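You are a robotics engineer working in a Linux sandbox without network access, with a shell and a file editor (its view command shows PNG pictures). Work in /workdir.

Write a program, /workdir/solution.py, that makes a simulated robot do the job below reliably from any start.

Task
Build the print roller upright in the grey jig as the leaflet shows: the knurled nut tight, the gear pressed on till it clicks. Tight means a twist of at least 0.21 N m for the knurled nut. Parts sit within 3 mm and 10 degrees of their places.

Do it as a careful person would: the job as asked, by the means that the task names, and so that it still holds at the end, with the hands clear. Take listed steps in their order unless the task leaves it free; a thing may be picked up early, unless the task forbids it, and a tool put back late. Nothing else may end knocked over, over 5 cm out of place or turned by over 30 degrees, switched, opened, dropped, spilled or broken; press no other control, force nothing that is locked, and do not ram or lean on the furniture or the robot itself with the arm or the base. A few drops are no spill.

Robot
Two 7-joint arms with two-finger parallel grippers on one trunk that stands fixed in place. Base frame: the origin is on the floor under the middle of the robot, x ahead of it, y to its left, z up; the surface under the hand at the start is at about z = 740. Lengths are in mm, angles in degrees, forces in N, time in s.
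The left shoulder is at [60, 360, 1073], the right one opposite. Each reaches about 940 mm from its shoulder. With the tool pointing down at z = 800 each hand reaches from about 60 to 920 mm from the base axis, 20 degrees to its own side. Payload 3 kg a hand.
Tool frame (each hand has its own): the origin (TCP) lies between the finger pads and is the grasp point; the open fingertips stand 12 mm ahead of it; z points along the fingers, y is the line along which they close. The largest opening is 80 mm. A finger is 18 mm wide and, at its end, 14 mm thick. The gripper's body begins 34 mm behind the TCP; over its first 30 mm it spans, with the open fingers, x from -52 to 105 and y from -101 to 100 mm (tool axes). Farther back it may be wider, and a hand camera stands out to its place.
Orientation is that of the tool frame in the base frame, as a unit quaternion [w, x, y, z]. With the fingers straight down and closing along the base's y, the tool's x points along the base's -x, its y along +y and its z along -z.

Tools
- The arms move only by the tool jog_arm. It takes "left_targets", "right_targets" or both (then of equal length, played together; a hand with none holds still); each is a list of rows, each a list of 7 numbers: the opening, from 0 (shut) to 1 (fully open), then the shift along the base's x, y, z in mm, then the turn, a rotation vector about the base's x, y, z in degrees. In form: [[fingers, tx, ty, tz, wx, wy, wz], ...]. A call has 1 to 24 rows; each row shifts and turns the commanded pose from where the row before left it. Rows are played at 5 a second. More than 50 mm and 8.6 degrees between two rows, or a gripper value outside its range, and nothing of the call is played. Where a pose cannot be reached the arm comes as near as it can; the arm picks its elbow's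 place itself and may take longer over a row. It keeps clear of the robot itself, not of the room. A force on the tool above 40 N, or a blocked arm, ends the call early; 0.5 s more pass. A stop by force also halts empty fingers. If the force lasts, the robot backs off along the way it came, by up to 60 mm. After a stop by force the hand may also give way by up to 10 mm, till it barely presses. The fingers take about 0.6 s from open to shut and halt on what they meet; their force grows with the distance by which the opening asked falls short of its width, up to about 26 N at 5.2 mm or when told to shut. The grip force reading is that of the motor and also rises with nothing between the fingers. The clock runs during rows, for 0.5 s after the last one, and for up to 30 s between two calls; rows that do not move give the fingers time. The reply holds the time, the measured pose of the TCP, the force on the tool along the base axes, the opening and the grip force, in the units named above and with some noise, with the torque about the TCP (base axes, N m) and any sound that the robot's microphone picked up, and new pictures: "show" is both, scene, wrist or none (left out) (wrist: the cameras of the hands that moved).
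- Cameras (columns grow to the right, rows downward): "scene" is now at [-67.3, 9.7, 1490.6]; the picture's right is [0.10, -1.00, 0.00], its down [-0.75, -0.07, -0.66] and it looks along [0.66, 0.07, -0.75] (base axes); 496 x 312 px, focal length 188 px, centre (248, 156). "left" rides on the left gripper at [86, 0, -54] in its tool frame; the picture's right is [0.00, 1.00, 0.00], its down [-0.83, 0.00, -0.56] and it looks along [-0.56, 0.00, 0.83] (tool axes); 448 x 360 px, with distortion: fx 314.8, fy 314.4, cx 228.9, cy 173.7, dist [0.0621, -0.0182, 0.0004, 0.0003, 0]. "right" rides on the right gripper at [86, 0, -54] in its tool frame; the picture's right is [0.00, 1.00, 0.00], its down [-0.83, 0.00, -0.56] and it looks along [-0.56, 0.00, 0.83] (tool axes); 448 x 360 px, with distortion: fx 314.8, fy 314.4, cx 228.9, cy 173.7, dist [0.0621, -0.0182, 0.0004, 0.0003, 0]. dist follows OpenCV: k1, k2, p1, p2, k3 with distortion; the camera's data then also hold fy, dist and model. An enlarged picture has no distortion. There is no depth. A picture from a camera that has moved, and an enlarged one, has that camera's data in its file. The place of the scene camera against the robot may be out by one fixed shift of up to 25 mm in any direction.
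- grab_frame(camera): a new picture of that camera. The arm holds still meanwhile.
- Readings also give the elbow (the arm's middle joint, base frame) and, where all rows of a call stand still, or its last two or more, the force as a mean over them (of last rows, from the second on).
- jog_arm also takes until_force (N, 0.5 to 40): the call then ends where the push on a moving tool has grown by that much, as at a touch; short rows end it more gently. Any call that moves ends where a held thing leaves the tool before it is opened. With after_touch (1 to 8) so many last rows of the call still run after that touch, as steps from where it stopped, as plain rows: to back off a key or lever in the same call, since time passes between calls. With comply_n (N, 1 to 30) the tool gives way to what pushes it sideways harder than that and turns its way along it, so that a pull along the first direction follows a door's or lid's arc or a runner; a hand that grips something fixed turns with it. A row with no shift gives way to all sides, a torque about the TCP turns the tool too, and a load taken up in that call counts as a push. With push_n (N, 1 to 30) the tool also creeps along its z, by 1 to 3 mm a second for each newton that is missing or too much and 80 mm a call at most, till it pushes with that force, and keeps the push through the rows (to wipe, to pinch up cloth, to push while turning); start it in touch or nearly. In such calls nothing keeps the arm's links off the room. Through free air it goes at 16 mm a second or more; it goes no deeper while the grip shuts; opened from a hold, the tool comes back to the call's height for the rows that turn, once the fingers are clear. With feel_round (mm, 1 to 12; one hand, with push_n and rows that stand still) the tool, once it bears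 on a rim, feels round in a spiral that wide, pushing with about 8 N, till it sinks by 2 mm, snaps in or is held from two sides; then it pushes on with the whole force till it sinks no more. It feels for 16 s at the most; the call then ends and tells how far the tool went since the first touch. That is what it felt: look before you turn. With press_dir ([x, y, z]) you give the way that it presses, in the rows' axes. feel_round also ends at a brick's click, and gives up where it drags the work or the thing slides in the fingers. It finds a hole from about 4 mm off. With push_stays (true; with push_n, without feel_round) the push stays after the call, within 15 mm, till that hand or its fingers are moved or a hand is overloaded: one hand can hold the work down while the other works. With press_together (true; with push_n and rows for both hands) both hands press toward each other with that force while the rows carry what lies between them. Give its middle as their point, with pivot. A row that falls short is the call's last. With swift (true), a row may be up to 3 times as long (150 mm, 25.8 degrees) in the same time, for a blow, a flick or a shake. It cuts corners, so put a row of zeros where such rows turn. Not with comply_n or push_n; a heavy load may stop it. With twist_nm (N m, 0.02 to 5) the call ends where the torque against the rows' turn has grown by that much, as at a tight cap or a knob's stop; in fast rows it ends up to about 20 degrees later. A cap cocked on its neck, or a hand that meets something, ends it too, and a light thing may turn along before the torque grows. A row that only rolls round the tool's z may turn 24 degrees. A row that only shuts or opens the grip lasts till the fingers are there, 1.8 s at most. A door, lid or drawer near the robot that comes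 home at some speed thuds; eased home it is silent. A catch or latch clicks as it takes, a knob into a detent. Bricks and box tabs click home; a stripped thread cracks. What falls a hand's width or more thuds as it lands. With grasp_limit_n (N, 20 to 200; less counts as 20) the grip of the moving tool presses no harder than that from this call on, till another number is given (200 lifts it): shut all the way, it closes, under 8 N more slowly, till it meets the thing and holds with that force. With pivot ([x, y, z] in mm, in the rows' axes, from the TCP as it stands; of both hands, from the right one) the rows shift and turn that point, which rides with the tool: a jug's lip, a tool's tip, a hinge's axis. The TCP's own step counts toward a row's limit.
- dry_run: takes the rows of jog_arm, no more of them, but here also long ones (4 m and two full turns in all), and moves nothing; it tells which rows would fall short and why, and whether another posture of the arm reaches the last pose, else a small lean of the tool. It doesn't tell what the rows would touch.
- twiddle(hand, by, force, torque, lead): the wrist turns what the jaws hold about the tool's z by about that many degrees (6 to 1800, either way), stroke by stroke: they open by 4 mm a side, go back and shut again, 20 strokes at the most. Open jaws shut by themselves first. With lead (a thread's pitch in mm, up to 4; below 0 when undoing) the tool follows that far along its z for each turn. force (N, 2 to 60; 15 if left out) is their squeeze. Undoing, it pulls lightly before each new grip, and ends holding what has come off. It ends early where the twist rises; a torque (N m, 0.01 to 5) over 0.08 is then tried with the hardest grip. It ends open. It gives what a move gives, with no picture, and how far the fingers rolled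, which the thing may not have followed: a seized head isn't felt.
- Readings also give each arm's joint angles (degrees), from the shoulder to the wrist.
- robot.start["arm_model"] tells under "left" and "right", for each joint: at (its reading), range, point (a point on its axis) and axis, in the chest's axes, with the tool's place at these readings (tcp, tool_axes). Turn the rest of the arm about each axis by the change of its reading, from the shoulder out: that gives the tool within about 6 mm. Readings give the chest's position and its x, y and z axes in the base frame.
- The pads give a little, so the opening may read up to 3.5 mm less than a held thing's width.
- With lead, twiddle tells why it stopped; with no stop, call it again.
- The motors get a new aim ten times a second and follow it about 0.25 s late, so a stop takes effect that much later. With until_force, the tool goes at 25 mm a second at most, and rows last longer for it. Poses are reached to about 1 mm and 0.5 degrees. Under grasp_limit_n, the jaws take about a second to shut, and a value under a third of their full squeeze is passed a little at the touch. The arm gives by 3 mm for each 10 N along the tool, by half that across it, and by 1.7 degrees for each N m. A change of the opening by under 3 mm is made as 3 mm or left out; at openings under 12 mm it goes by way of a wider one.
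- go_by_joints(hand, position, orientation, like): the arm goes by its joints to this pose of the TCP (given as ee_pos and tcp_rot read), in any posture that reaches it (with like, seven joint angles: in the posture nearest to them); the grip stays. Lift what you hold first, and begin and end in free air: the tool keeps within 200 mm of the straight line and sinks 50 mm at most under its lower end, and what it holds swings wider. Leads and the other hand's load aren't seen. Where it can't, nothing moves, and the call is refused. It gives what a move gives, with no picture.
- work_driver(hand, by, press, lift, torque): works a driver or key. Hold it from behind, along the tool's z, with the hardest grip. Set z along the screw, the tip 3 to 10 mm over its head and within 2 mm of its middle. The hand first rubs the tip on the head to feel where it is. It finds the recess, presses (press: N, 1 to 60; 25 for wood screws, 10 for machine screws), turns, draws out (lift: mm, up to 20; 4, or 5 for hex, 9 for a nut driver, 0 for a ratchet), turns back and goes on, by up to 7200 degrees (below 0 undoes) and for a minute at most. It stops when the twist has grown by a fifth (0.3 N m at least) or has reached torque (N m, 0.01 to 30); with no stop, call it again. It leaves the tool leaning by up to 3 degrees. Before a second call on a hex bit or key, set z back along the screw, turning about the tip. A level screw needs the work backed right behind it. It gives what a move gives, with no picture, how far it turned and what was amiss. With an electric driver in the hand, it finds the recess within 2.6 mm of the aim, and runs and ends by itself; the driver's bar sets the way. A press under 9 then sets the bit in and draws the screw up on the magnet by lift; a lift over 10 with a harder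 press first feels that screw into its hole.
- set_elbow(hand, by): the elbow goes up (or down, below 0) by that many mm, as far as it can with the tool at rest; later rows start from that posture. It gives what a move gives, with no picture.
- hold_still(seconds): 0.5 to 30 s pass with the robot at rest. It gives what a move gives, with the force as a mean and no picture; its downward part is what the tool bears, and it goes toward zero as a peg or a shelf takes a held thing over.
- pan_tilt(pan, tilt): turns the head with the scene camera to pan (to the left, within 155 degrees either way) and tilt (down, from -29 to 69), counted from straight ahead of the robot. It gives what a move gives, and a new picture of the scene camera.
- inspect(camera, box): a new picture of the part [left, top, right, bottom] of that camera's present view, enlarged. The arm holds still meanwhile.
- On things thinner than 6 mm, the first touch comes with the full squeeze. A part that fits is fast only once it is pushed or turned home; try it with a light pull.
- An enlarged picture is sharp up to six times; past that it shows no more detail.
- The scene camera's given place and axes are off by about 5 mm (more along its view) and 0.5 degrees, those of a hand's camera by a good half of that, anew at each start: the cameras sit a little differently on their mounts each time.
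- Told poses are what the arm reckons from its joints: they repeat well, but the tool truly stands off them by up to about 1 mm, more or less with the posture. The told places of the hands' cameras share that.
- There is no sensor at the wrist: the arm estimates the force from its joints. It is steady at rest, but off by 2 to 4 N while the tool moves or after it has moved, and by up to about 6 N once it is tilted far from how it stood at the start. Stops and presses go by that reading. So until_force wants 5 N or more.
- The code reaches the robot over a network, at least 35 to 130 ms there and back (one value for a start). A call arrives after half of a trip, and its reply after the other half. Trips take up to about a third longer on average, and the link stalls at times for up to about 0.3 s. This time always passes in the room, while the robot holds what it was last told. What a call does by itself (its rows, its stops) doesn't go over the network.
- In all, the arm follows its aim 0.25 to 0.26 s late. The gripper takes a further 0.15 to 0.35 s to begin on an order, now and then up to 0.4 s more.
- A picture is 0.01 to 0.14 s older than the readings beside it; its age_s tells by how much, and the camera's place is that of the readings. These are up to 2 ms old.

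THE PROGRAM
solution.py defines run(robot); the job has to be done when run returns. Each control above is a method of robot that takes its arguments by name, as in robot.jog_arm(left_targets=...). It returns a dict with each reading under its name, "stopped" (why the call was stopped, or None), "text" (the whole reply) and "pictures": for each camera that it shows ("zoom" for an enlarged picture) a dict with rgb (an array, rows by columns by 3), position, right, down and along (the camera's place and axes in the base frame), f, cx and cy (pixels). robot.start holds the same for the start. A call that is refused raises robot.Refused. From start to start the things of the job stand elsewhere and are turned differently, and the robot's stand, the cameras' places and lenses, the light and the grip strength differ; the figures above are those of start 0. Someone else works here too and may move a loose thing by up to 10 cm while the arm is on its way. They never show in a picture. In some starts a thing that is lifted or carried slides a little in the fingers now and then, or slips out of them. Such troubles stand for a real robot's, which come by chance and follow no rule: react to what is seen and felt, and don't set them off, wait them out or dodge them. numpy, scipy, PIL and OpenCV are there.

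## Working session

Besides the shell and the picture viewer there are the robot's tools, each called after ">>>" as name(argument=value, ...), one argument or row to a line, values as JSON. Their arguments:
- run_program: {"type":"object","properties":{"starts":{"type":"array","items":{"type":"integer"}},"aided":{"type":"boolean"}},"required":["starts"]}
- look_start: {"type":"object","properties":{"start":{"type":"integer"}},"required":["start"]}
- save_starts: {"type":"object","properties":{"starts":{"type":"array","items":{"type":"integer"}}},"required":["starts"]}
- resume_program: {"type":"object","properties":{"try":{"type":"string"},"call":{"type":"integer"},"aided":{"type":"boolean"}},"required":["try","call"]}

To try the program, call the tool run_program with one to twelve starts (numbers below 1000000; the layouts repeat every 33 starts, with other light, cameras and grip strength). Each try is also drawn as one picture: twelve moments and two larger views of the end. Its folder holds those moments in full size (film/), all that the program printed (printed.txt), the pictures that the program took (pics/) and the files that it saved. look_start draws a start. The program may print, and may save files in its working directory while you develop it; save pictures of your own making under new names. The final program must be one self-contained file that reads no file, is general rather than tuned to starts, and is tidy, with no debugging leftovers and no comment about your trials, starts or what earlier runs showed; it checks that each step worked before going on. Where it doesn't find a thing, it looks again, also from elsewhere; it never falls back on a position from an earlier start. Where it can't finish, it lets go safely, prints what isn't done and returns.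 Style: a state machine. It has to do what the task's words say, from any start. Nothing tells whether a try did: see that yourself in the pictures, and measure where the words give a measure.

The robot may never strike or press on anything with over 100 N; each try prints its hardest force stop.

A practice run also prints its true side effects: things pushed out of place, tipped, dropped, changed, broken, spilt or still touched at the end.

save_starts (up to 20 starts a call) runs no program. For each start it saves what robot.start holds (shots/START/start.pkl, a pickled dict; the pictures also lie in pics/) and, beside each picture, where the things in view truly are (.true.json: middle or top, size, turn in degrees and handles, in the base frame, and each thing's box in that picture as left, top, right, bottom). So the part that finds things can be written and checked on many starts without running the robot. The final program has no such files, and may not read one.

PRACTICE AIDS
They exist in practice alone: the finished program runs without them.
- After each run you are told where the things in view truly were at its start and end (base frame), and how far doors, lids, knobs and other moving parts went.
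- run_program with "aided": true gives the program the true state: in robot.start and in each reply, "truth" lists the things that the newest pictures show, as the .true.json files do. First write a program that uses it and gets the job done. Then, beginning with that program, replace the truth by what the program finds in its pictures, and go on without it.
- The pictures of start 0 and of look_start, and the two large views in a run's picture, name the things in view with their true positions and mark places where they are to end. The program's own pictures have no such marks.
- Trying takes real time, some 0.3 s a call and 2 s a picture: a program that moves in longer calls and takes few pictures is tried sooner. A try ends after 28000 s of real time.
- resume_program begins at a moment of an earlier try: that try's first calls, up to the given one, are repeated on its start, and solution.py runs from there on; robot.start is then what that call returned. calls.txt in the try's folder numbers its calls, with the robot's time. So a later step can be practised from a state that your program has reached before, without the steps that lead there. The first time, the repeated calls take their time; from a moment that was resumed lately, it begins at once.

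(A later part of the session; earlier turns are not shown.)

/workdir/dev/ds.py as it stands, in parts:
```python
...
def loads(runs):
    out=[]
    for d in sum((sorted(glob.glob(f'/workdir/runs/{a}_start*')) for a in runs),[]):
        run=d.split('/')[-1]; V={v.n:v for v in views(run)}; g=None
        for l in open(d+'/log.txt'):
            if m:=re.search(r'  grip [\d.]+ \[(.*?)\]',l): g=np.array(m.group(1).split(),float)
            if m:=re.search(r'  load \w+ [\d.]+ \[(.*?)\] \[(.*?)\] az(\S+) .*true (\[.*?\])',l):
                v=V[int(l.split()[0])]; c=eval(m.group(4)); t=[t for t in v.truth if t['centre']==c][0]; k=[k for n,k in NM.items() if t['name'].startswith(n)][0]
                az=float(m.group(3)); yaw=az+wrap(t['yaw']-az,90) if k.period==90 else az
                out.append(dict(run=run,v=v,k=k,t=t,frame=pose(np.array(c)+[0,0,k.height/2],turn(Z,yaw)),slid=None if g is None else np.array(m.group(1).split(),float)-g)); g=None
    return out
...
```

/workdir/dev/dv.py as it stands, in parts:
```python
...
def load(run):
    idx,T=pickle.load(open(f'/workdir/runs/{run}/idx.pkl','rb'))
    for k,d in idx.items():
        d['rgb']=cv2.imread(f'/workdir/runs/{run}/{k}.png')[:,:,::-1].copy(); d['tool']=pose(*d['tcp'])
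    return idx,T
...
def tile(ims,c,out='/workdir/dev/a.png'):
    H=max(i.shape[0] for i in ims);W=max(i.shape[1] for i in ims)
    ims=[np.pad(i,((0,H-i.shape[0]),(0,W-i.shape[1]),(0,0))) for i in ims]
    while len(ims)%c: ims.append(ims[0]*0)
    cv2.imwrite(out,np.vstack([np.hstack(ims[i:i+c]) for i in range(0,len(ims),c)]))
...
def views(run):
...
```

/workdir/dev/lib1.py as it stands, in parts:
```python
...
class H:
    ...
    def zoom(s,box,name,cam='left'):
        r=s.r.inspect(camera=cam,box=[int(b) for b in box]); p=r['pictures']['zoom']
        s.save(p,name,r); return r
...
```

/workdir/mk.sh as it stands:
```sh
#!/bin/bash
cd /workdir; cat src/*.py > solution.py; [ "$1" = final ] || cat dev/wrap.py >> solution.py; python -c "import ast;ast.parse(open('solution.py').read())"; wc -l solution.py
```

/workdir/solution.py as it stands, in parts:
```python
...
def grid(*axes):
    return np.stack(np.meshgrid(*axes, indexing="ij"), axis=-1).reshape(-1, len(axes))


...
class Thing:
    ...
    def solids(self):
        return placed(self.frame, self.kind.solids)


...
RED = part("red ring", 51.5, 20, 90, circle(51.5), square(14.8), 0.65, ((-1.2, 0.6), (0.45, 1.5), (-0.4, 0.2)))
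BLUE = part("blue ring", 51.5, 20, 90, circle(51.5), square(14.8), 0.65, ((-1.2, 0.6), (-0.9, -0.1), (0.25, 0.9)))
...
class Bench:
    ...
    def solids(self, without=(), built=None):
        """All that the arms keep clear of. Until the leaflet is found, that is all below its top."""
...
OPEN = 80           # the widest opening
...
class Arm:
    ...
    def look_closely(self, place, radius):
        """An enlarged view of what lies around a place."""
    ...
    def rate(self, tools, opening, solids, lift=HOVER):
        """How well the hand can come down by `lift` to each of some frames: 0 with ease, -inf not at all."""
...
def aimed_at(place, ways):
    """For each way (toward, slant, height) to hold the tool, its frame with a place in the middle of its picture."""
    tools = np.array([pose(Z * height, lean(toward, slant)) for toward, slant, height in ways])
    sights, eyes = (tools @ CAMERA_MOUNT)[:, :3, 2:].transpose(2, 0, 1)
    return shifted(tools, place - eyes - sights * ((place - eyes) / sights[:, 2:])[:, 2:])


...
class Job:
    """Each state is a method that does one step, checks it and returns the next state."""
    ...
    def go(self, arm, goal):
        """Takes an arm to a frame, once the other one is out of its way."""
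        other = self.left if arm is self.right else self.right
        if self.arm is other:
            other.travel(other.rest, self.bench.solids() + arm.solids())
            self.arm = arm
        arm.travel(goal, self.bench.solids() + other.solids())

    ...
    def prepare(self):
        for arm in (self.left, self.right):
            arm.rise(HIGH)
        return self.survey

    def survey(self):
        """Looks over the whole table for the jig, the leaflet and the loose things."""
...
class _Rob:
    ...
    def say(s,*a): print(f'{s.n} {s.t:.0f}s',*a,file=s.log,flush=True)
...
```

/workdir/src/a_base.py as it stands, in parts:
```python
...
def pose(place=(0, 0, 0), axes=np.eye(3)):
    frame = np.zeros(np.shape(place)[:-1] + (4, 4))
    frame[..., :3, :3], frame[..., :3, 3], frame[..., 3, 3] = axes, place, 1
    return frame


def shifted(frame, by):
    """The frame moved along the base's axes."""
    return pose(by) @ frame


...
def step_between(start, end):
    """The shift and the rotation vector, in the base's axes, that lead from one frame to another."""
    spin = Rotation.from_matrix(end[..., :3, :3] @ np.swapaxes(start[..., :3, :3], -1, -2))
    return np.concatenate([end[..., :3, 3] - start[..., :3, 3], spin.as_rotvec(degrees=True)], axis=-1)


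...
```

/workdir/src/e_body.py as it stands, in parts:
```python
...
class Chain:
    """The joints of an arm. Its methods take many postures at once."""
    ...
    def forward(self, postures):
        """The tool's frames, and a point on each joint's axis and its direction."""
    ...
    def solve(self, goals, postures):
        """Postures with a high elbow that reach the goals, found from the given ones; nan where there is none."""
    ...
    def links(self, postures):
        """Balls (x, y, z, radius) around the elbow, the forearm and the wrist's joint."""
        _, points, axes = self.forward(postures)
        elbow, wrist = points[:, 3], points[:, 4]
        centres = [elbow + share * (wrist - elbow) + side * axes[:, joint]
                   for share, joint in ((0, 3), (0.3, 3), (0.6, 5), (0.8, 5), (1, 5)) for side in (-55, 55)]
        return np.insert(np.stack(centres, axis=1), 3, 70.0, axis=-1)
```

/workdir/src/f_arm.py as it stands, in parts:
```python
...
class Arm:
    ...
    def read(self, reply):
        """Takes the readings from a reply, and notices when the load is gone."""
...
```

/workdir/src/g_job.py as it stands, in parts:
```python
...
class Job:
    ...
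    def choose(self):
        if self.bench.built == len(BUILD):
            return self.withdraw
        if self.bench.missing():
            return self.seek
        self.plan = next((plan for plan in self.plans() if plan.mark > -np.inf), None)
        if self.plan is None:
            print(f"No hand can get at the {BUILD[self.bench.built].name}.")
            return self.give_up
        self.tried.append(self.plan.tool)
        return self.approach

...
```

View /workdir/runs/039_start27/film.png

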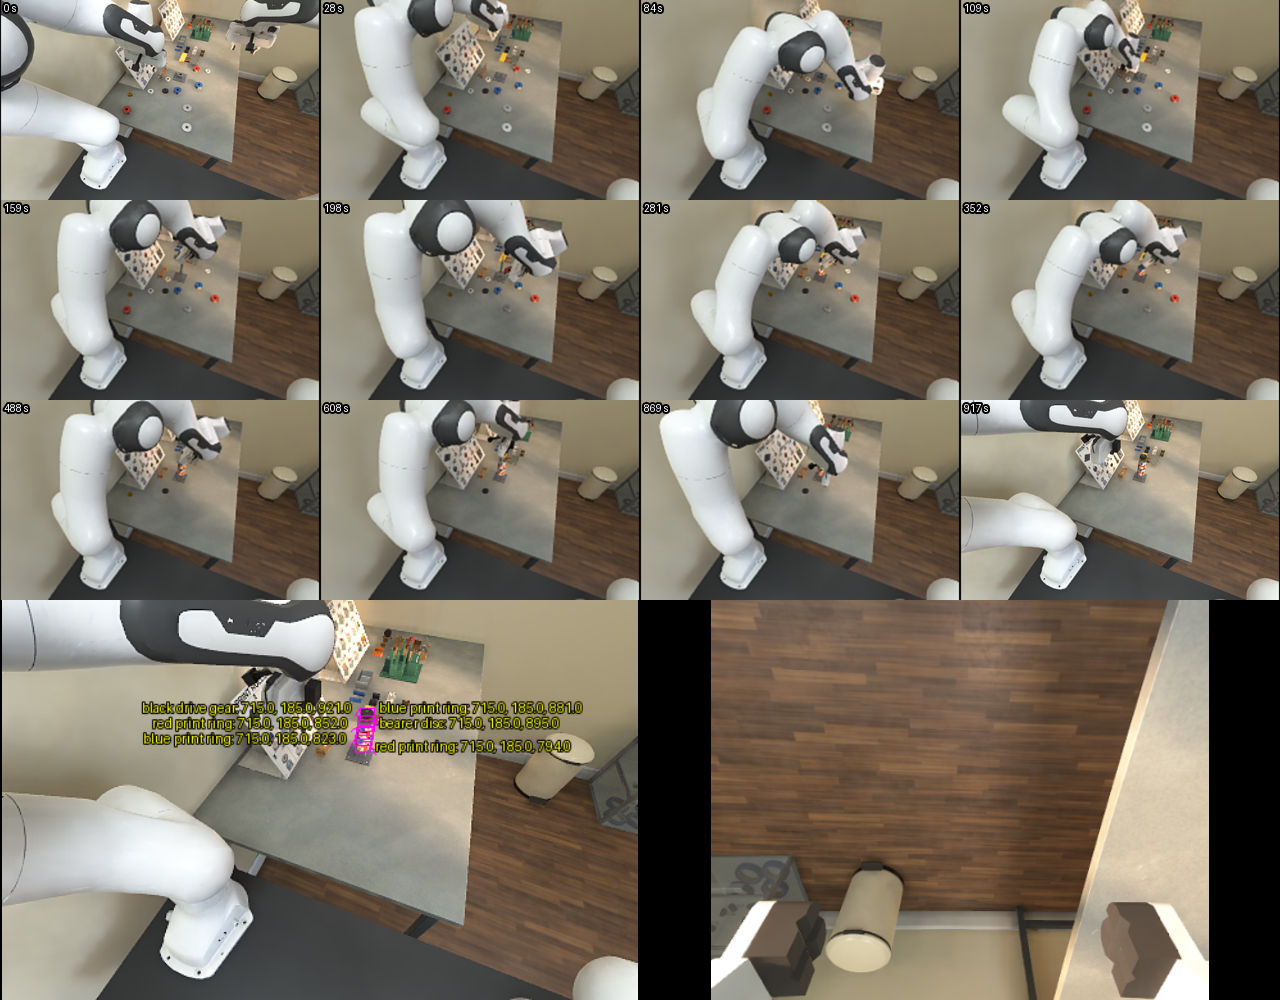

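```bash
cd /workdir && cat > /tmp/t.py <<'EOF'
import sys; sys.path.insert(0,'/workdir/dev')
from dv import *
st=pickle.load(open(glob.glob('/workdir/shots/27/start.pkl')[0],'rb'))
chest=pose(st['chest position'],np.transpose(st['chest axes']))
ch=Chain(st['arm_model']['left'],chest)
print(ch.low,ch.high)
for q in ([-71,19,70,157,-50,23,-185],):
    q=np.array([q],float)
    t,p,a=ch.forward(q); print(t[0]); print(p[0]); print(a[0])
    g=t.copy(); g[0,2,3]=756
    q2=ch.solve(g,q); print(q2); t,p,a=ch.forward(q2); print(p[0]); print(ch.links(q2)[0])
EOF
python /tmp/t.py; sed -n 280,292p runs/039_start27/calls.txt | cut -c1-400; ls runs/039_start27/film runs/039_start27/pics | head -100 | tr '\n' ' '
```

```text
[-160.  -95. -160.   10. -160.  -29. -205.] [160.  95. 160. 170. 160. 175. 115.]
[[  0.64  -0.77   0.02 431.29]
 [ -0.77  -0.64  -0.01 294.32]
 [  0.02  -0.01  -1.   828.31]
 [  0.     0.     0.     1.  ]]
[[  59.8   359.9  1073.1 ]
 [  59.8   359.9  1073.1 ]
 [  93.25  457.14 1371.88]
 [ 175.27  457.11 1362.79]
 [ 365.87  358.2  1033.82]
 [ 365.87  358.2  1033.82]
 [ 429.58  294.96  928.3 ]]
[[ 0.    0.   -1.  ]
 [-0.95  0.33  0.  ]
 [-0.11 -0.31 -0.95]
 [-0.03  0.95 -0.31]
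 [-0.29  0.28  0.91]
 [ 0.71  0.7   0.01]
 [-0.02  0.01  1.  ]]
[[ -28.14   24.62   24.9   151.46  -62.81   10.86 -173.33]]
[[  59.8   359.9  1073.1 ]
 [  59.8   359.9  1073.1 ]
 [ 175.81  421.97 1360.38]
 [ 252.24  423.4  1329.29]
 [ 379.81  369.43  961.68]
 [ 379.81  369.43  961.68]
 [ 429.58  294.96  855.98]]
[[ 257.2   369.48 1338.94   70.  ]
 [ 247.28  477.32 1319.65   70.  ]
 [ 295.47  353.28 1228.65   70.  ]
 [ 285.55  461.13 1209.36   70.  ]
 [ 282.68  361.03 1108.11   70.  ]
 [ 374.88  421.   1109.34   70.  ]
 [ 308.19  350.23 1034.59   70.  ]
 [ 400.4   410.21 1035.81   70.  ]
 [ 333.71  339.44  961.07   70.  ]
 [ 425.91  399.41  962.29   70.  ]]
280 518.8 s jog_arm
281 524.8 s go_by_joints
282 526.1 s hold_still
283 526.2 s grab_frame
284 528.7 s jog_arm
285 529.7 s jog_arm
286 532.9 s jog_arm
287 533.8 s jog_arm
288 535.3 s jog_arm
289 537.5 s jog_arm
290 539.8 s go_by_joints
291 546.3 s go_by_joints
292 547.6 s hold_still
runs/039_start27/film: 00_0s.png 01_28s.png 02_84s.png 03_109s.png 04_159s.png 05_198s.png 06_281s.png 07_352s.png 08_488s.png 09_608s.png 10_869s.png 11_917s.png  runs/039_start27/pics: 000_left.json 000_left.png 000_right.json 000_right.png 000_scene.json 000_scene.png 007_left.json 007_left.png 011_left.json 011_left.png 014_left.json 014_left.png 019_left.json 019_left.png 024_left.json 024_left.png 028_left.json 028_left.png 032_left.json 032_left.png 035_left.json 035_left.png 041_left.json 041_left.png 051_left.json 051_left.png 061_left.json 061_left.png 074_zoom.json 074_zoom.png 084_zoom.json 084_zoom.png 087_left.json 087_left.png 098_left.json 098_left.png 108_zoom.json 108_zoom.png 112_left.json 112_left.png 123_left.json 123_left.png 132_zoom.json 132_zoom.png 137_left.json 137_left.png 147_left.json 147_left.png 156_zoom.json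 156_zoom.png 160_left.json 160_left.png 170_left.json 170_left.png 179_zoom.json 179_zoom.png 184_left.json 184_left.png 194_left.json 194_left.png 200_left.json 200_left.png 211_left.json 211_left.png 220_zoom.json 220_zoom.png 223_left.json 223_left.png 233_left.json 233_left.png 242_zoom.json 242_zoom.png 245_left.json 245_left.png 255_left.json 255_left.png 262_zoom.json 262_zoom.png 265_left.json 265_left.png 275_left.json 275_left.png 282_zoom.json 282_zoom.png 285_left.json 
```

```bash
cd /workdir && cat > /tmp/t.py <<'EOF'
import sys,re; sys.path.insert(0,'/workdir/dev')
from dv import *
st=pickle.load(open(glob.glob('/workdir/shots/27/start.pkl')[0],'rb'))
chest=pose(st['chest position'],np.transpose(st['chest axes']))
ch=Chain(st['arm_model']['left'],chest)
def follow(goal,q):
    t0=ch.forward(q)[0]
    for s in np.linspace(0,1,15)[1:].tolist()+[1]*3:
        tools,points,axes=ch.forward(q); w=np.array([1,1,1,5,5,5])
        g=shifted(t0,s*(goal-t0)[:,:3,3])
        m=step_between(tools,g)*w
        r=np.concatenate([np.radians(np.cross(axes, tools[:, None, :3, 3] - points)), axes], -1) * w
        q=q+(r@np.linalg.solve(np.swapaxes(r,1,2)@r+0.02*np.eye(6),m[...,None]))[...,0]
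    return q
out=[]
for d in sorted(glob.glob('runs/03[6-9]_start*')):
    L=open(d+'/log.txt').read().splitlines()
    ly=[float(re.findall(r'\[(.*?)\]',l)[2].split()[1]) for l in L if ' survey ' in l and '!!' not in l][0]
    for l,l2 in zip(L,L[1:]):
        if 'travel left' in l:
            b=re.findall(r'\[(.*?)\]',l); q=np.array([b[1].split()],float)
            g=ly+205-70-ch.links(q)[0,:,1].max()
            g2=None
            if 'approach' in l2:
                q2=follow(shifted(ch.forward(q)[0],-70*Z),q); g2=ly+205-70-ch.links(q2)[0,:,1].max()
            out.append((min(g,g2 or 1e3),g,d[5:],l[:80],g2 and q2.astype(int)))
for o in sorted(out,key=lambda o:o[0])[:25]: print(int(o[0]),int(o[1]),*o[2:])
EOF
python /tmp/t.py
```

```text
-13 9 039_start27 281 525s     travel left 2 [425.2 297.1 824.8] [ -71   19   70  157  -50   23 -1 [[ -47   30   42  149  -75   20 -166]]
-1 29 038_start11 346 811s     travel left 3 [424.7 345.1 824.4] [ -82   21   72  157  -54   25 -1 [[ -59   32   45  150  -77   23 -169]]
0 6 039_start18 265 488s     travel left 3 [449.2 239.7 823.9] [ -56   24   63  150  -51   27 -1 [[ -39   34   42  144  -69   23 -175]]
0 9 038_start7 374 843s     travel left 3 [449.8 245.6 824.5] [ -40   14   50  153  -32   20 -1 [[ -21   26   27  146  -55   14 -169]]
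0 9 036_start2 397 902s     travel left 2 [426.4 219.5 824. ] [ -45   15   58  155  -38   21 -1 [[ -24   28   33  148  -63   16 -165]]
3 25 038_start9 399 859s     travel left 3 [433.3 275.  824.5] [ -58   15   62  156  -41   21 -1 [[ -36   28   35  148  -68   17 -164]]
4 10 039_start27 309 587s     travel left 2 [399.7 222.  824.3] [ -63   24   73  157  -58   27 -1 [[ -42   34   48  150  -80   25 -172]]
6 6 039_start15 319 780s     travel left 3 [383.2 157.6 824.9] [ -47   21   68  155  -52   25 -1 [[ -26   32   43  148  -74   22 -169]]
8 8 036_start2 315 582s     travel left 2 [325.9  94.8 823.3] [ -40   28   72  155  -62   31 -1 [[ -22   37   50  148  -81   29 -179]]
8 8 037_start31 183 384s     travel left 2 [ 400.4  280.3 1099.6] [ 11 -37   1 149   0  68 -77]  None
10 10 039_start28 40 96s     travel left 3 [450.  244.7 825.1] [ -54   21   61  151  -47   25 -187 None
10 10 038_start12 94 204s     travel left 2 [ 399.6  280.1 1100.6] [ 12 -37   1 149   0  68 -77] [ None
13 35 038_start10 331 756s     travel left 2 [450.4 294.6 824.6] [ -56   15   58  154  -39   21 -1 [[ -36   27   33  147  -64   17 -167]]
20 45 037_start29 345 842s     travel left 3 [414.  296.8 824.9] [ -75   20   73  158  -54   24 -1 [[ -51   31   45  150  -79   22 -165]]
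23 23 037_start25 20 36s     travel left 2 [ 592.4  346.6 1070. ] [ -9 -10   6 137  45  37  99] [0 None
24 24 036_start2 201 385s     travel left 2 [ 400.1  280.  1099.5] [ 11 -37   1 149   1  67 -77]  None
25 25 038_start1 347 849s     travel left 3 [350.5 141.7 824.5] [ -51   27   75  157  -61   30 -1 [[ -30   36   50  150  -81   27 -178]]
27 28 037_start31 80 195s     travel left 4 [397.2 283.6 826.8] [ -2   9   2 149  43  52  22] [0 0 [[ -2  21   3 145  48  44  14]]
27 27 037_start31 21 38s     travel left 2 [ 592.1  348.2 1070.3] [ -9 -10   6 137  44  37  99] [0 None
30 30 037_start25 3 5s     travel left 2 [ 439.4  320.4 1070.3] [  2  -6   2 124   2  96   3] [0 0 None
30 30 038_start5 21 38s     travel left 2 [ 591.9  348.2 1070. ] [ -8 -10   5 137  44  37  99] [0 None
30 30 039_start22 21 35s     travel left 2 [ 591.7  348.1 1070.1] [ -9 -10   6 137  45  37  99] [0 None
31 31 038_start12 415 957s     travel left 3 [391.4  76.  824.6] [ -26   26   59  145  -49   30 -1 [[ -12   35   42  139  -64   25 -177]]
32 37 036_start26 155 334s     travel left 3 [423.3 310.6 826.5] [ -7   8   3 153  66  44  26] [-3 [[ -7  21   4 147  74  39  14]]
32 32 038_start12 21 35s     travel left 2 [ 592.1  348.  1070.2] [-10 -10   7 137  45  37  98] [0 None
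```

```bash
cd /workdir && for f in $(grep -l "passed its limit" runs/03[6-9]*/log.txt); do echo == $f; grep -v "travel" $f | grep -B7 -A3 "jog_arm.*passed its limit" | cut -c1-250; done; grep -v travel runs/039_start27/log.txt | grep -B12 -A8 "isn't where" | cut -c1-220
```

```text
== runs/036_start19/log.txt
375 865s     jog_arm {'twist_nm': 0.35} {'stopped': 'stopped in row 5 (left hand): the torque grew by the amount asked'} [814.8, 283.5, 912.7] [-0.2, -1.4, 0.1] [0.21, -0.33, 0.08]
379 871s     jog_arm {'twist_nm': 0.35} {'stopped': 'stopped in row 5 (left hand): the torque grew by the amount asked'} [814.8, 283.7, 912.7] [0.1, -1.2, 0.9] [0.22, -0.21, 0.08]
383 877s     jog_arm {'twist_nm': 0.4} {'stopped': 'stopped in row 5 (left hand): the torque grew by the amount asked'} [814.8, 284.3, 912.6] [0.0, -0.3, 0.9] [0.09, -0.14, 0.04]
390 884s   inspect 11 [815.  284.4 911. ] az89.6 up[ 0.   0.  57.3] 0.67
390 884s choose 11 approach ('gear', 'left', 'mount', -1.2, '[535.9 529.8 753.5] az147.3 up[  0.    0.  -57.3]') 1 0.8
396 894s   approach pick 0.92 [535.9 528.  751. ] az-6.7 up[ 0.   0.  57.3] true [535.0, 528.0, 745.0] yaw -8.0 tilt 0
397 898s     feel 1.2 [536.5 528.1 752.5]
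398 898s     jog_arm {} {'stopped': 'stopped in row 1 (left hand): the force on the tool passed its limit at 40 N (the readings are from after the stop)'} [535.4, 527.5, 752.6] [-0.3, -1.0, 0.4] [0.15, -0.24, 0.12]
398 898s !! grip the left arm was stopped: stopped in row 1 (left hand): the force on the tool passed its limit at 40 N (the readings are from after the stop); the commanded pose is now the measured one
400 902s choose 11 seek ('gear', 'left', 'mount', -1.2, '[535.9 528.  753.5] az146.3 up[  0.    0.  -57.3]') 0 0.0
404 907s choose 11 approach ('gear', 'left', 'mount', -1.8, '[536.7 526.4 753.5] az-176.9 up[ -0.    0.  -57.3]') 1 0.8
== runs/037_start13/log.txt
79 194s     feel 1.3 [763.5 269.  772.1]
80 196s     grip 13.7 [-0.2  0.2  3.2]
87 211s   spindle True [0.99, 0.79] [-2.   0.   0.2] [-1.6  0.2  2.5] [764.2 135.4 877.9] az3.8 up[-57.3  -0.1   0.3] true [764.0, 135.0, 879.0] yaw 0.0 tilt 0
89 216s     feel 0.5 [762.7 135.3 841.8]
94 226s   inspect 1 [765.1 134.7 776. ] az-0.2 up[ 0.   0.  57.3] 0.77
94 226s choose 1 approach ('bearer disc', 'left', 'mount', -0.3, '[390.7 184.9 756.5] az-105.9 up[-10.1 -35.4 -43.9]') 11 1.7
100 236s   approach pick 0.97 [390.3 183.5 748. ] az-17.5 up[ 0.   0.  57.3] true [390.0, 183.0, 744.0] yaw -17.0 tilt 0
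101 240s     jog_arm {'until_force': 8} {'stopped': 'stopped in row 14 (left hand): the force on the tool passed its limit at 40 N (the readings are from after the stop)'} [391.0, 185.7, 755.4] [-1.2, -1.7, -0.6] [0.21, 0.03, 0.16]
101 240s     feel 1.1 [391.  185.7 755.4]
102 242s !! grip the fingers closed to 0 mm, not on the bearer disc
104 246s choose 1 seek ('bearer disc', 'left', 'mount', -0.3, '[390.9 185.4 756.5] az-107.5 up[-11.1 -35.1 -43.9]') 10 0.0
--
210 440s   inspect 6 [765.  135.3 841.7] az-90.2 up[ 0.   0.  57.3] 1.0
210 440s choose 6 approach ('red ring', 'right', 'set aside', -10.6, '[852.4 -73.7 756.3] az0.0 up[ 26.9  -0.  -50.6]') 6 0.8
216 454s   approach pick 1.0 [852.7 -73.2 760. ] az-11.5 up[ 0.   0.  57.3] true [852.0, -73.0, 750.0] yaw -11.0 tilt 0
217 458s     feel 0.4 [853.  -73.5 756.2]
218 459s     grip 51.1 [ 1.6 -0.3 -3.7]
222 465s   load True 0.9 [ 2.3 -0.1 -4.4] [649.6 -79.7 830.8] az-29.9 up[ 0.4  0.  57.3] true [648.0, -79.0, 820.0] yaw -30.0 tilt 0
223 470s     feel 1.4 [649.2 -79.6 756.4]
224 471s     jog_arm {} {'stopped': 'stopped in row 1 (right hand): the force on the tool passed its limit at 40 N (the readings are from after the stop)'} [400.2, 280.1, 1099.8] [-1.2, -0.2, 0.8] [0.1, -0.14, 0.11]
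226 475s choose 6 approach ('red ring', 'left', 'mount', -0.5, '[650.4 -77.4 756.5] az-120.0 up[-18.4 -31.9 -43.9]') 6 0.8
232 487s   approach pick 1.0 [648.2 -79.1 760. ] az-29.8 up[ 0.   0.  57.3] true [648.0, -79.0, 750.0] yaw -30.0 tilt 0
233 490s     feel 1.1 [649.6 -77.2 757.5]
== runs/038_start10/log.txt
314 717s   inspect 11 [715.5 185.1 912.4] az90.0 up[ 0.   0.  57.3] 0.58
314 717s choose 11 approach ('gear', 'left', 'set aside', -6.4, '[398.6 310.8 755.4] az170.0 up[-14.6   2.6 -55.3]') 1 1.1
320 727s   approach pick 0.88 [398.6 311.  751. ] az-5.7 up[ 0.   0.  57.3] true [398.0, 311.0, 745.0] yaw -43.0 tilt 0
321 730s     feel 0.8 [398.8 310.4 754.9]
322 732s     grip 43.0 [-0.9  0.6  3.7]
326 740s   load True 0.72 [-0.5 -0.   3.2] [450.1 293.3 821.6] az179.7 up[-0.3  0.3 57.3] true [450.0, 293.0, 816.0] yaw -38.0 tilt 0
327 745s     feel 1.0 [450.6 293.4 754.9]
328 746s     jog_arm {} {'stopped': 'stopped in row 1 (left hand): the force on the tool passed its limit at 40 N (the readings are from after the stop)'} [451.1, 293.5, 755.0] [-2.2, 0.2, 1.2] [-0.02, -0.22, -0.09]
330 749s choose 11 approach ('gear', 'left', 'mount', -3.6, '[450.5 294.2 754.5] az-45.0 up[ -0.   -0.  -57.3]') 1 1.2
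335 760s   approach pick 0.93 [450.1 293.9 751. ] az-180.0 up[ 0.   0.  57.3] true [450.0, 294.0, 745.0] yaw -38.0 tilt 0
336 764s     feel 0.9 [450.4 293.3 755.1]
== runs/039_start28/log.txt
277 526s   inspect 10 [714.6 186.  898.2] az90.2 up[ 0.   0.  57.3] 0.94
277 526s choose 10 approach ('knurled nut', 'left', 'set aside', -6.3, '[796.1 -10.8 755.4] az0.0 up[ 14.8  -0.  -55.3]') 2 1.1
282 535s   approach pick 1.0 [795.8 -11.4 752. ] az0.0 up[ 0.   0.  57.3] true [796.0, -13.0, 746.0] yaw 39.0 tilt 0
283 538s     feel 0.7 [796.1 -11.3 754.8]
284 540s     grip 31.0 [-0.8 -0.3  2.7]
288 546s   load True 0.74 [-1.2  0.2  3.4] [600.8  -5.6 821.1] az0.0 up[ 1.5 -0.2 57.3] true [601.0, -7.0, 816.0] yaw 39.0 tilt 0
289 551s     feel 1.2 [600.9  -5.6 755.1]
290 552s     jog_arm {} {'stopped': 'stopped in row 1 (left hand): the force on the tool passed its limit at 40 N (the readings are from after the stop)'} [600.0, -4.4, 754.7] [-2.5, -0.2, 0.8] [-0.04, -0.06, 0.16]
292 556s choose 10 approach ('knurled nut', 'left', 'mount', -0.1, '[600.5  -4.7 754.5] az81.0 up[  0.   -0.  -57.3]') 2 1.1
297 564s   approach pick 0.99 [600.9  -4.9 752. ] az0.0 up[ 0.   0.  57.3] true [601.0, -6.0, 746.0] yaw 40.0 tilt 0
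298 568s     feel 1.2 [600.9  -5.5 753.5]
134 265s   approach pick 0.97 [576.2 164.2 760. ] az6.1 up[ 0.   0.  57.3] true [577.0, 164.0, 750.0] yaw 7.0 tilt 0
135 268s     feel 1.3 [576.5 162.  757.8]
136 270s     grip 50.6 [ 3.3 -0.2 -0.4]
141 276s   load True 0.85 [ 3.4 -0.1 -0.5] [714.6 186.1 970.4] az90.1 up[-0.2  0.4 57.3] true [715.0, 186.0, 960.0] yaw 0.0 tilt 0
144 285s     feel 1.8 [714.5 183.3 834.7]
149 291s   inspect 5 [714.5 185.8 834. ] az89.8 up[ 0.   0.  57.3] 1.0
149 291s choose 5 approach ('white spacer', 'left', 'set aside', -6.0, '[659.4 260.3 754.5] az80.0 up[  0.   -0.  -57.3]') 7 1.5
155 302s   approach pick 1.0 [659.5 261.  749. ] az0.0 up[ 0.   0.  57.3] true [660.0, 260.0, 744.0] yaw 42.0 tilt 0
156 306s     jog_arm {'until_force': 8} {'stopped': 'stopped in row 13 (left hand): touch'} [660.5, 262.6, 760.6] [0.9, -1.0, -0.8] [0.12, 0.3, 0.01]
157 307s     jog_arm {'until_force': 8} {'stopped': 'stopped in row 2 (left hand): touch'} [660.3, 262.1, 761.0] [0.4, -0.2, -0.4] [-0.05, 0.28, 0.14]
157 307s     feel 6.6 [660.3 262.1 761. ]
159 310s choose 5 approach ('white spacer', 'left', 'set aside', -6.0, '[659.5 261.  754.5] az100.0 up[  0.    0.  -57.3]') 7 1.4
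162 314s !! approach the white spacer isn't where it was
164 317s choose 5 approach ('white spacer', 'left', 'mount', -3.6, '[603.8 277.2 756.5] az-15.0 up[ 35.6  -9.5 -43.9]') 7 1.6
170 330s   approach pick 0.99 [605.9 275.9 749. ] az0.0 up[ 0.   0.  57.3] true [606.0, 276.0, 744.0] yaw -45.0 tilt 0
171 333s     feel 0.9 [604.1 275.6 756.1]
172 334s     grip 34.7 [-3.2 -0.6  6.6]
178 347s   load True 0.92 [-3.2 -0.1  6.8] [714.7 185.6 958.4] az89.9 up[-0.1  0.8 57.3] true [715.0, 185.0, 954.0] yaw -30.0 tilt 0
181 355s     feel 0.7 [715.2 183.5 851.3]
186 361s   inspect 6 [715.1 186.2 841.2] az89.8 up[ 0.   0.  57.3] 1.0
186 361s choose 6 approach ('red ring', 'left', 'mount', -1.5, '[596.6 -79.2 756.5] az-0.0 up[ 36.8  -0.  -43.9]') 6 0.8
```

```bash
cd /workdir && cat > /tmp/t.py <<'EOF'
import pickle,glob
for d in sorted(glob.glob('runs/03[6-9]_start*')):
    V=pickle.load(open(d+'/views.pkl','rb')); seen={}
    for n,p,cam,truth in V:
        for t in truth:
            if t.get('tilt',0)>6 and not t['name'].startswith(('leaflet','square sp')):
                seen.setdefault((t['name'],t['tilt'],tuple(t['centre'])),[]).append(n)
    if seen: print(d,*[f'\n   {k} {v[0]}-{v[-1]}' for k,v in seen.items()])
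print(V[-1][3][:3])
EOF
python /tmp/t.py; grep -h "left the tool" runs/03[6-9]*/log.txt | grep -o "{'stopped.*" | cut -c1-170
```

```text
runs/037_start0 
   ('blue print ring', 12, (766.0, 139.0, 961.0)) 161-168 
   ('red print ring', 14, (765.0, 138.0, 960.0)) 229-236 
   ('blue print ring', 13, (765.0, 138.0, 961.0)) 295-301
runs/037_start13 
   ('red print ring', 90, (754.0, 20.0, 766.0)) 240-283
runs/037_start23 
   ('white spacer', 13, (715.0, 184.0, 958.0)) 167-167 
   ('white spacer', 13, (715.0, 184.0, 959.0)) 175-175 
   ('white spacer', 15, (715.0, 184.0, 958.0)) 183-183 
   ('white spacer', 11, (715.0, 188.0, 964.0)) 191-191 
   ('white spacer', 11, (716.0, 188.0, 965.0)) 199-199 
   ('white spacer', 11, (716.0, 188.0, 964.0)) 207-207 
   ('white spacer', 12, (716.0, 188.0, 964.0)) 215-215 
   ('white spacer', 11, (599.0, 247.0, 823.0)) 219-219 
   ('white spacer', 12, (715.0, 183.0, 958.0)) 285-285 
   ('white spacer', 10, (715.0, 186.0, 962.0)) 292-298
runs/038_start12 
   ('red print ring', 13, (776.0, 77.0, 755.0)) 44-97 
   ('red print ring', 13, (575.0, -3.0, 826.0)) 105-105
runs/038_start9 
   ('blue print ring', 180, (770.0, 55.0, 750.0)) 277-280 
   ('blue print ring', 180, (733.0, 35.0, 750.0)) 291-294 
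   ('blue print ring', 179, (715.0, 185.0, 958.0)) 303-309 
   ('blue print ring', 180, (715.0, 185.0, 880.0)) 310-350 
   ('blue print ring', 180, (715.0, 184.0, 880.0)) 351-396 
   ('blue print ring', 180, (715.0, 185.0, 881.0)) 397-442
[{'name': 'square spindle', 'centre': [715.0, 185.0, 840.0], 'size': [28.0, 28.0, 180.0], 'yaw': 0.0, 'tilt': 0, 'foot_top_z': [750.0, 930.0]}, {'name': 'bearer disc', 'centre': [715.0, 185.0, 780.0], 'size': [53.0, 53.0, 8.0], 'yaw': 0.0, 'tilt': 0, 'foot_top_z': [776.0, 784.0]}, {'name': 'red print ring', 'centre': [715.0, 185.0, 852.0], 'size': [51.0, 51.0, 20.0], 'yaw': -92.0, 'tilt': 0, 'foot_top_z': [842.0, 862.0]}]
{'stopped': 'stopped (left hand): the held thing left the tool', 'heard': 'thud'} [677.5, 25.6, 942.0] [-1.5, -0.2, -0.3] [0.06, -0.16, 0.1]
{'stopped': 'stopped in row 6 (left hand): the held thing left the tool'} [843.5, 59.8, 815.5] [0.0, -0.1, 1.3] [0.16, 0.19, 0.07]
{'stopped': 'stopped (left hand): the held thing left the tool', 'heard': 'thud'} [750.7, 4.3, 945.4] [0.8, -1.4, -0.6] [0.21, 0.28, 0.11]
{'stopped': 'stopped in row 6 (left hand): the held thing left the tool'} [404.0, 227.0, 820.9] [1.3, 0.9, -1.7] [0.02, 0.1, -0.15]
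{'stopped': 'stopped (left hand): the held thing left the tool'} [754.5, 31.8, 821.9] [-2.2, -2.3, 2.1] [0.52, -0.22, -0.17]
{'stopped': 'stopped in row 7 (left hand): the held thing left the tool'} [650.6, -104.3, 803.6] [1.0, 0.5, -0.4] [0.13, 0.01, 0.1]
{'stopped': 'stopped in row 5 (left hand): the held thing left the tool'} [583.6, 269.2, 813.3] [-1.4, -2.1, -0.7] [0.16, -0.13, -0.19]
{'stopped': 'stopped in row 5 (left hand): the held thing left the tool'} [648.2, 125.0, 803.8] [0.6, -3.2, -2.8] [0.49, -0.04, 0.12]
{'stopped': 'stopped in row 6 (left hand): the held thing left the tool'} [630.1, 267.9, 821.1] [-1.2, -0.4, -1.2] [-0.15, -0.05, -0.01]
{'stopped': 'stopped in row 6 (left hand): the held thing left the tool'} [649.4, 46.7, 826.5] [0.8, -0.2, -0.8] [-0.1, 0.23, 0.07]
{'stopped': 'stopped (left hand): the held thing left the tool', 'heard': 'thud'} [656.8, 6.0, 917.2] [-0.3, -0.7, -1.0] [0.1, 0.12, -0.03]
{'stopped': 'stopped in row 5 (left hand): the held thing left the tool'} [593.7, 146.6, 807.3] [-0.3, -0.6, 1.1] [0.1, -0.06, 0.15]
{'stopped': 'stopped in row 5 (left hand): the held thing left the tool'} [399.2, 21.0, 809.0] [0.6, -0.1, 1.2] [0.11, 0.15, 0.12]
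{'stopped': 'stopped in row 6 (left hand): the held thing left the tool'} [598.2, 118.6, 819.0] [0.9, -2.7, -0.4] [0.42, -0.16, -0.04]
{'stopped': 'stopped (left hand): the held thing left the tool', 'heard': 'thud'} [645.7, 81.7, 961.9] [0.4, -3.2, 1.3] [0.34, 0.02, 0.05]
{'stopped': 'stopped (left hand): the held thing left the tool'} [711.6, 25.5, 828.1] [-0.5, -2.9, 1.9] [0.3, 0.18, 0.05]
{'stopped': 'stopped (left hand): the held thing left the tool', 'heard': 'thud'} [618.7, 167.5, 907.4] [0.5, 0.3, -0.3] [0.02, 0.11, 0.1]
{'stopped': 'stopped in row 6 (left hand): the held thing left the tool'} [395.5, 22.8, 827.1] [0.9, -1.7, 0.9] [-0.02, -0.07, 0.17]
{'stopped': 'stopped in row 5 (left hand): the held thing left the tool'} [810.8, 49.8, 802.1] [-0.6, -0.9, 0.4] [0.12, -0.01, -0.22]
{'stopped': 'stopped in row 6 (left hand): the held thing left the tool'} [588.0, 153.8, 822.0] [-0.5, -1.7, -2.2] [0.5, -0.17, 0.0]
{'stopped': 'stopped in row 5 (left hand): the held thing left the tool'} [389.2, 136.5, 807.0] [-0.8, -0.7, 0.8] [0.2, -0.06, -0.12]
{'stopped': 'stopped in row 6 (left hand): the held thing left the tool'} [625.7, 58.0, 826.2] [-0.6, -0.9, -1.0] [0.2, -0.07, -0.06]
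{'stopped': 'stopped (left hand): the held thing left the tool', 'heard': 'thud'} [644.9, 35.4, 960.5] [0.5, -0.1, 0.7] [-0.02, 0.09, -0.08]
{'stopped': 'stopped in row 6 (left hand): the held thing left the tool'} [321.0, 237.8, 826.7] [-0.4, -0.5, 2.0] [-0.12, -0.19, -0.22]
{'stopped': 'stopped (left hand): the held thing left the tool', 'heard': 'thud'} [630.0, 208.8, 874.5] [3.2, 0.4, -0.9] [-0.18, 0.31, 0.36]
{'stopped': 'stopped (left hand): the held thing left the tool', 'heard': 'thud'} [712.9, 233.4, 967.9] [2.4, -1.0, -0.8] [-0.21, 0.17, 0.29]
```

```bash
cd /workdir && cat > dev/x_fern.py <<'EOF'

def run(robot):
    import pickle
    r=_Rob(robot); _R[:]=[r]
    try:
        j=Job(r); j.prepare(); j.survey()
        rng=np.random.default_rng(int(j.bench.jig[0,3]*100))
        for t in j.bench.things:
            if t.kind in (RED,BLUE):
              for k in range(2):
                ways=grid(range(0,360,30),(-25,-10,0),(800,850,900))
                mid=t.place-10*Z
                tools=aimed_at(mid,ways)
                m=j.left.rate(tools,OPEN,j.bench.solids(),lift=0)-0.1*ways[:,1]*(k==0)+rng.uniform(0,2,len(ways))
                try:
                    j.go(j.left,tools[m.argmax()]); r.say('fern',t.kind.name,ways[m.argmax()])
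                    j.left.look_closely(mid,36)
                except Trouble: pass
    finally: pickle.dump(_views,open('views.pkl','wb'))
EOF
./mk.sh && cat dev/x_fern.py >> solution.py
```

```text
1300 solution.py
```

>>> run_program(
  starts=[0,9,13,27,21,5],
  aided=true,
)

```text
start 0: the program ran to its end; ended at 100 s after 47 calls; force stops 0; side effects: none; picture: runs/040_start0/film.png
truly, at the start (base frame, mm): square spindle middle [763.0, 270.0, 769.0], turned 0.0 degrees; bearer disc middle [618.0, 109.0, 744.0], turned -75.0 degrees; red print ring middle [591.0, -108.0, 750.0], turned -66.0 degrees; white spacer middle [698.0, 13.0, 744.0], turned -93.0 degrees; blue print ring middle [400.0, 153.0, 750.0], turned 72.0 degrees; white spacer middle [443.0, 328.0, 744.0], turned -161.0 degrees; red print ring middle [658.0, 202.0, 750.0], turned 61.0 degrees; white spacer middle [871.0, 250.0, 744.0], turned -33.0 degrees; blue print ring middle [878.0, 150.0, 750.0], turned -6.0 degrees; bearer disc middle [558.0, 208.0, 744.0], turned 97.0 degrees; knurled nut middle [474.0, 44.0, 746.0], turned 86.0 degrees; black drive gear middle [532.0, 51.0, 745.0], turned -94.0 degrees; leaflet middle [727.0, 413.0, 873.0], turned 1.0 degrees
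truly, at the end (base frame, mm): square spindle middle [763.0, 270.0, 769.0], turned 0.0 degrees; bearer disc middle [618.0, 109.0, 744.0], turned -75.0 degrees; red print ring middle [591.0, -108.0, 750.0], turned -66.0 degrees; blue print ring middle [400.0, 153.0, 750.0], turned 72.0 degrees; white spacer middle [443.0, 328.0, 744.0], turned -161.0 degrees; red print ring middle [658.0, 202.0, 750.0], turned 61.0 degrees; white spacer middle [871.0, 250.0, 744.0], turned -33.0 degrees; blue print ring middle [878.0, 150.0, 750.0], turned -6.0 degrees; bearer disc middle [558.0, 208.0, 744.0], turned 97.0 degrees; knurled nut middle [474.0, 44.0, 746.0], turned 86.0 degrees; black drive gear middle [532.0, 51.0, 745.0], turned -94.0 degrees; leaflet middle [727.0, 413.0, 873.0], turned 1.0 degrees

start 9: the program ran to its end; ended at 88 s after 47 calls; force stops 0; side effects: none; picture: runs/040_start9/film.png
truly, at the start (base frame, mm): square spindle middle [713.0, 320.0, 769.0], turned 0.0 degrees; bearer disc middle [528.0, -8.0, 744.0], turned 132.0 degrees; red print ring middle [289.0, 154.0, 750.0], turned 114.0 degrees; white spacer middle [538.0, 246.0, 744.0], turned 54.0 degrees; blue print ring middle [628.0, 33.0, 750.0], turned -66.0 degrees; white spacer middle [817.0, 290.0, 744.0], turned 73.0 degrees; red print ring middle [565.0, 168.0, 750.0], turned 136.0 degrees; white spacer middle [818.0, 153.0, 744.0], turned -19.0 degrees; blue print ring middle [721.0, 71.0, 750.0], turned 91.0 degrees; bearer disc middle [418.0, 159.0, 744.0], turned -96.0 degrees; knurled nut middle [467.0, 403.0, 746.0], turned -60.0 degrees; black drive gear middle [434.0, 273.0, 745.0], turned 139.0 degrees; leaflet middle [776.0, 463.0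, 873.0], turned 1.0 degrees
truly, at the end (base frame, mm): square spindle middle [713.0, 320.0, 769.0], turned 0.0 degrees; red print ring middle [289.0, 154.0, 750.0], turned 114.0 degrees; white spacer middle [538.0, 246.0, 744.0], turned 54.0 degrees; blue print ring middle [628.0, 33.0, 750.0], turned -66.0 degrees; white spacer middle [817.0, 290.0, 744.0], turned 73.0 degrees; red print ring middle [565.0, 168.0, 750.0], turned 136.0 degrees; white spacer middle [818.0, 153.0, 744.0], turned -19.0 degrees; blue print ring middle [721.0, 71.0, 750.0], turned 91.0 degrees; bearer disc middle [418.0, 159.0, 744.0], turned -96.0 degrees; knurled nut middle [467.0, 403.0, 746.0], turned -60.0 degrees; black drive gear middle [434.0, 273.0, 745.0], turned 139.0 degrees

start 13: the program ran to its end; ended at 98 s after 48 calls; force stops 0; side effects: none; picture: runs/040_start13/film.png
truly, at the start (base frame, mm): square spindle middle [763.0, 270.0, 769.0], turned 0.0 degrees; bearer disc middle [441.0, 42.0, 744.0], turned -28.0 degrees; red print ring middle [852.0, -73.0, 750.0], turned -101.0 degrees; white spacer middle [513.0, 314.0, 744.0], turned -117.0 degrees; blue print ring middle [492.0, 142.0, 750.0], turned -174.0 degrees; white spacer middle [686.0, 80.0, 744.0], turned 26.0 degrees; red print ring middle [843.0, 59.0, 750.0], turned -122.0 degrees; white spacer middle [907.0, 155.0, 744.0], turned 89.0 degrees; blue print ring middle [606.0, 152.0, 750.0], turned 51.0 degrees; bearer disc middle [390.0, 183.0, 744.0], turned 163.0 degrees; knurled nut middle [424.0, 316.0, 746.0], turned -50.0 degrees; black drive gear middle [569.0, 235.0, 745.0], turned 1.0 degrees; leaflet middle [778.0, 432.0, 873.0], turned 0.0 degrees
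truly, at the end (base frame, mm): square spindle middle [763.0, 270.0, 769.0], turned 0.0 degrees; bearer disc middle [441.0, 42.0, 744.0], turned -28.0 degrees; red print ring middle [852.0, -73.0, 750.0], turned -101.0 degrees; white spacer middle [513.0, 314.0, 744.0], turned -117.0 degrees; blue print ring middle [492.0, 142.0, 750.0], turned -174.0 degrees; white spacer middle [686.0, 80.0, 744.0], turned 26.0 degrees; red print ring middle [843.0, 59.0, 750.0], turned -122.0 degrees; white spacer middle [907.0, 155.0, 744.0], turned 89.0 degrees; blue print ring middle [606.0, 152.0, 750.0], turned 51.0 degrees; bearer disc middle [390.0, 183.0, 744.0], turned 163.0 degrees; knurled nut middle [424.0, 316.0, 746.0], turned -50.0 degrees; black drive gear middle [569.0, 235.0, 745.0], turned 1.0 degrees

start 27: the program ran to its end; ended at 97 s after 47 calls; force stops 0; side effects: none; picture: runs/040_start27/film.png
truly, at the start (base frame, mm): square spindle middle [713.0, 320.0, 769.0], turned 0.0 degrees; bearer disc middle [466.0, 67.0, 744.0], turned -111.0 degrees; red print ring middle [316.0, 403.0, 750.0], turned -91.0 degrees; white spacer middle [509.0, 330.0, 744.0], turned 133.0 degrees; blue print ring middle [577.0, 164.0, 750.0], turned 97.0 degrees; white spacer middle [660.0, 260.0, 744.0], turned -48.0 degrees; red print ring middle [838.0, 92.0, 750.0], turned 0.0 degrees; white spacer middle [855.0, 8.0, 744.0], turned 141.0 degrees; blue print ring middle [675.0, 42.0, 750.0], turned -18.0 degrees; bearer disc middle [336.0, 37.0, 744.0], turned -6.0 degrees; knurled nut middle [435.0, 448.0, 746.0], turned 116.0 degrees; black drive gear middle [549.0, 241.0, 745.0], turned 32.0 degrees; leaflet middle [715.0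, 479.0, 873.0], turned 0.0 degrees
truly, at the end (base frame, mm): square spindle middle [713.0, 320.0, 769.0], turned 0.0 degrees; bearer disc middle [466.0, 67.0, 744.0], turned -111.0 degrees; red print ring middle [316.0, 403.0, 750.0], turned -91.0 degrees; white spacer middle [509.0, 330.0, 744.0], turned 133.0 degrees; blue print ring middle [577.0, 164.0, 750.0], turned 97.0 degrees; white spacer middle [660.0, 260.0, 744.0], turned -48.0 degrees; red print ring middle [838.0, 92.0, 750.0], turned 0.0 degrees; white spacer middle [855.0, 8.0, 744.0], turned 141.0 degrees; blue print ring middle [675.0, 42.0, 750.0], turned -18.0 degrees; bearer disc middle [336.0, 37.0, 744.0], turned -6.0 degrees; knurled nut middle [435.0, 448.0, 746.0], turned 116.0 degrees; black drive gear middle [549.0, 241.0, 745.0], turned 32.0 degrees; leaflet middle [715.0, 479.0, 873.0], turned 0.0 degrees

start 21: the program ran to its end; ended at 96 s after 47 calls; force stops 0; side effects: none; picture: runs/040_start21/film.png
truly, at the start (base frame, mm): square spindle middle [713.0, 370.0, 769.0], turned 0.0 degrees; bearer disc middle [588.0, 299.0, 744.0], turned -51.0 degrees; red print ring middle [401.0, 299.0, 750.0], turned 173.0 degrees; white spacer middle [590.0, -16.0, 744.0], turned 19.0 degrees; blue print ring middle [429.0, 170.0, 750.0], turned 28.0 degrees; white spacer middle [598.0, 125.0, 744.0], turned 6.0 degrees; red print ring middle [811.0, 106.0, 750.0], turned -170.0 degrees; white spacer middle [873.0, 348.0, 744.0], turned -116.0 degrees; blue print ring middle [735.0, 16.0, 750.0], turned 68.0 degrees; bearer disc middle [485.0, 295.0, 744.0], turned -123.0 degrees; knurled nut middle [535.0, 194.0, 746.0], turned 78.0 degrees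; black drive gear middle [325.0, 180.0, 745.0], turned 159.0 degrees; leaflet middle [715.0, 529.0, 873.0], turned 0.0 degrees
truly, at the end (base frame, mm): square spindle middle [713.0, 370.0, 769.0], turned 0.0 degrees; bearer disc middle [588.0, 299.0, 744.0], turned -51.0 degrees; red print ring middle [401.0, 299.0, 750.0], turned 173.0 degrees; white spacer middle [590.0, -16.0, 744.0], turned 19.0 degrees; blue print ring middle [429.0, 170.0, 750.0], turned 28.0 degrees; white spacer middle [598.0, 125.0, 744.0], turned 6.0 degrees; red print ring middle [811.0, 106.0, 750.0], turned -170.0 degrees; white spacer middle [873.0, 348.0, 744.0], turned -116.0 degrees; blue print ring middle [735.0, 16.0, 750.0], turned 68.0 degrees; bearer disc middle [485.0, 295.0, 744.0], turned -123.0 degrees; knurled nut middle [535.0, 194.0, 746.0], turned 78.0 degrees; black drive gear middle [325.0, 180.0, 745.0], turned 159.0 degrees; leaflet middle [715.0, 529.0, 873.0], turned 0.0 degrees

start 5: the program ran to its end; ended at 97 s after 47 calls; force stops 0; side effects: none; picture: runs/040_start5/film.png
truly, at the start (base frame, mm): square spindle middle [763.0, 270.0, 769.0], turned 0.0 degrees; bearer disc middle [726.0, 48.0, 744.0], turned -86.0 degrees; red print ring middle [766.0, -38.0, 750.0], turned 11.0 degrees; white spacer middle [495.0, 206.0, 744.0], turned 24.0 degrees; blue print ring middle [642.0, 103.0, 750.0], turned -15.0 degrees; white spacer middle [632.0, 269.0, 744.0], turned 94.0 degrees; red print ring middle [885.0, 171.0, 750.0], turned -100.0 degrees; white spacer middle [811.0, 36.0, 744.0], turned -85.0 degrees; blue print ring middle [882.0, 50.0, 750.0], turned 65.0 degrees; bearer disc middle [677.0, -51.0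, 744.0], turned -174.0 degrees; knurled nut middle [402.0, 210.0, 746.0], turned -70.0 degrees; black drive gear middle [477.0, -93.0, 745.0], turned -43.0 degrees; leaflet middle [759.0, 409.0, 873.0], turned -2.0 degrees
truly, at the end (base frame, mm): square spindle middle [763.0, 270.0, 769.0], turned 0.0 degrees; bearer disc middle [726.0, 48.0, 744.0], turned -86.0 degrees; red print ring middle [766.0, -38.0, 750.0], turned 11.0 degrees; white spacer middle [495.0, 206.0, 744.0], turned 24.0 degrees; blue print ring middle [642.0, 103.0, 750.0], turned -15.0 degrees; white spacer middle [632.0, 269.0, 744.0], turned 94.0 degrees; red print ring middle [885.0, 171.0, 750.0], turned -100.0 degrees; white spacer middle [811.0, 36.0, 744.0], turned -85.0 degrees; blue print ring middle [882.0, 50.0, 750.0], turned 65.0 degrees; bearer disc middle [677.0, -51.0, 744.0], turned -174.0 degrees; knurled nut middle [402.0, 210.0, 746.0], turned -70.0 degrees; black drive gear middle [477.0, -93.0, 745.0], turned -43.0 degrees; leaflet middle [759.0, 409.0, 873.0], turned -2.0 degrees; feed table middle [987.0, 83.0, 757.0], turned 0.0 degrees; low bronze bearing middle [1087.0, 40.0, 749.0], turned -3.0 degrees
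```

```bash
cd /workdir && cat > /tmp/t.py <<'EOF'
import sys; sys.path.insert(0,'/workdir/dev')
from dv import *
ims=[]
for s in (0,9,13):
    fs=sorted(glob.glob(f'runs/040_start{s}/pics/*zoom.png'))
    ims+=[cv2.resize(cv2.imread(f),(336,270),interpolation=cv2.INTER_AREA) for f in fs]
print(cv2.imread(fs[0]).shape)
tile(ims[:16],4)
EOF
python /tmp/t.py; grep fern runs/040_start{0,9}/log.txt | cut -d' ' -f3-
```

```text
(358, 448, 3)
fern red ring [240 -25 850]
fern red ring [ 90   0 850]
fern blue ring [120 -25 800]
fern blue ring [180   0 900]
fern red ring [ 60 -25 850]
fern red ring [210 -10 900]
fern blue ring [ 60 -25 850]
fern blue ring [ 60 -10 900]
fern red ring [ 90 -25 850]
fern red ring [120   0 850]
fern blue ring [120 -25 900]
fern blue ring [ 30   0 800]
fern blue ring [240 -25 800]
fern blue ring [150 -10 900]
fern red ring [ 30 -25 900]
fern red ring [300 -25 850]
```

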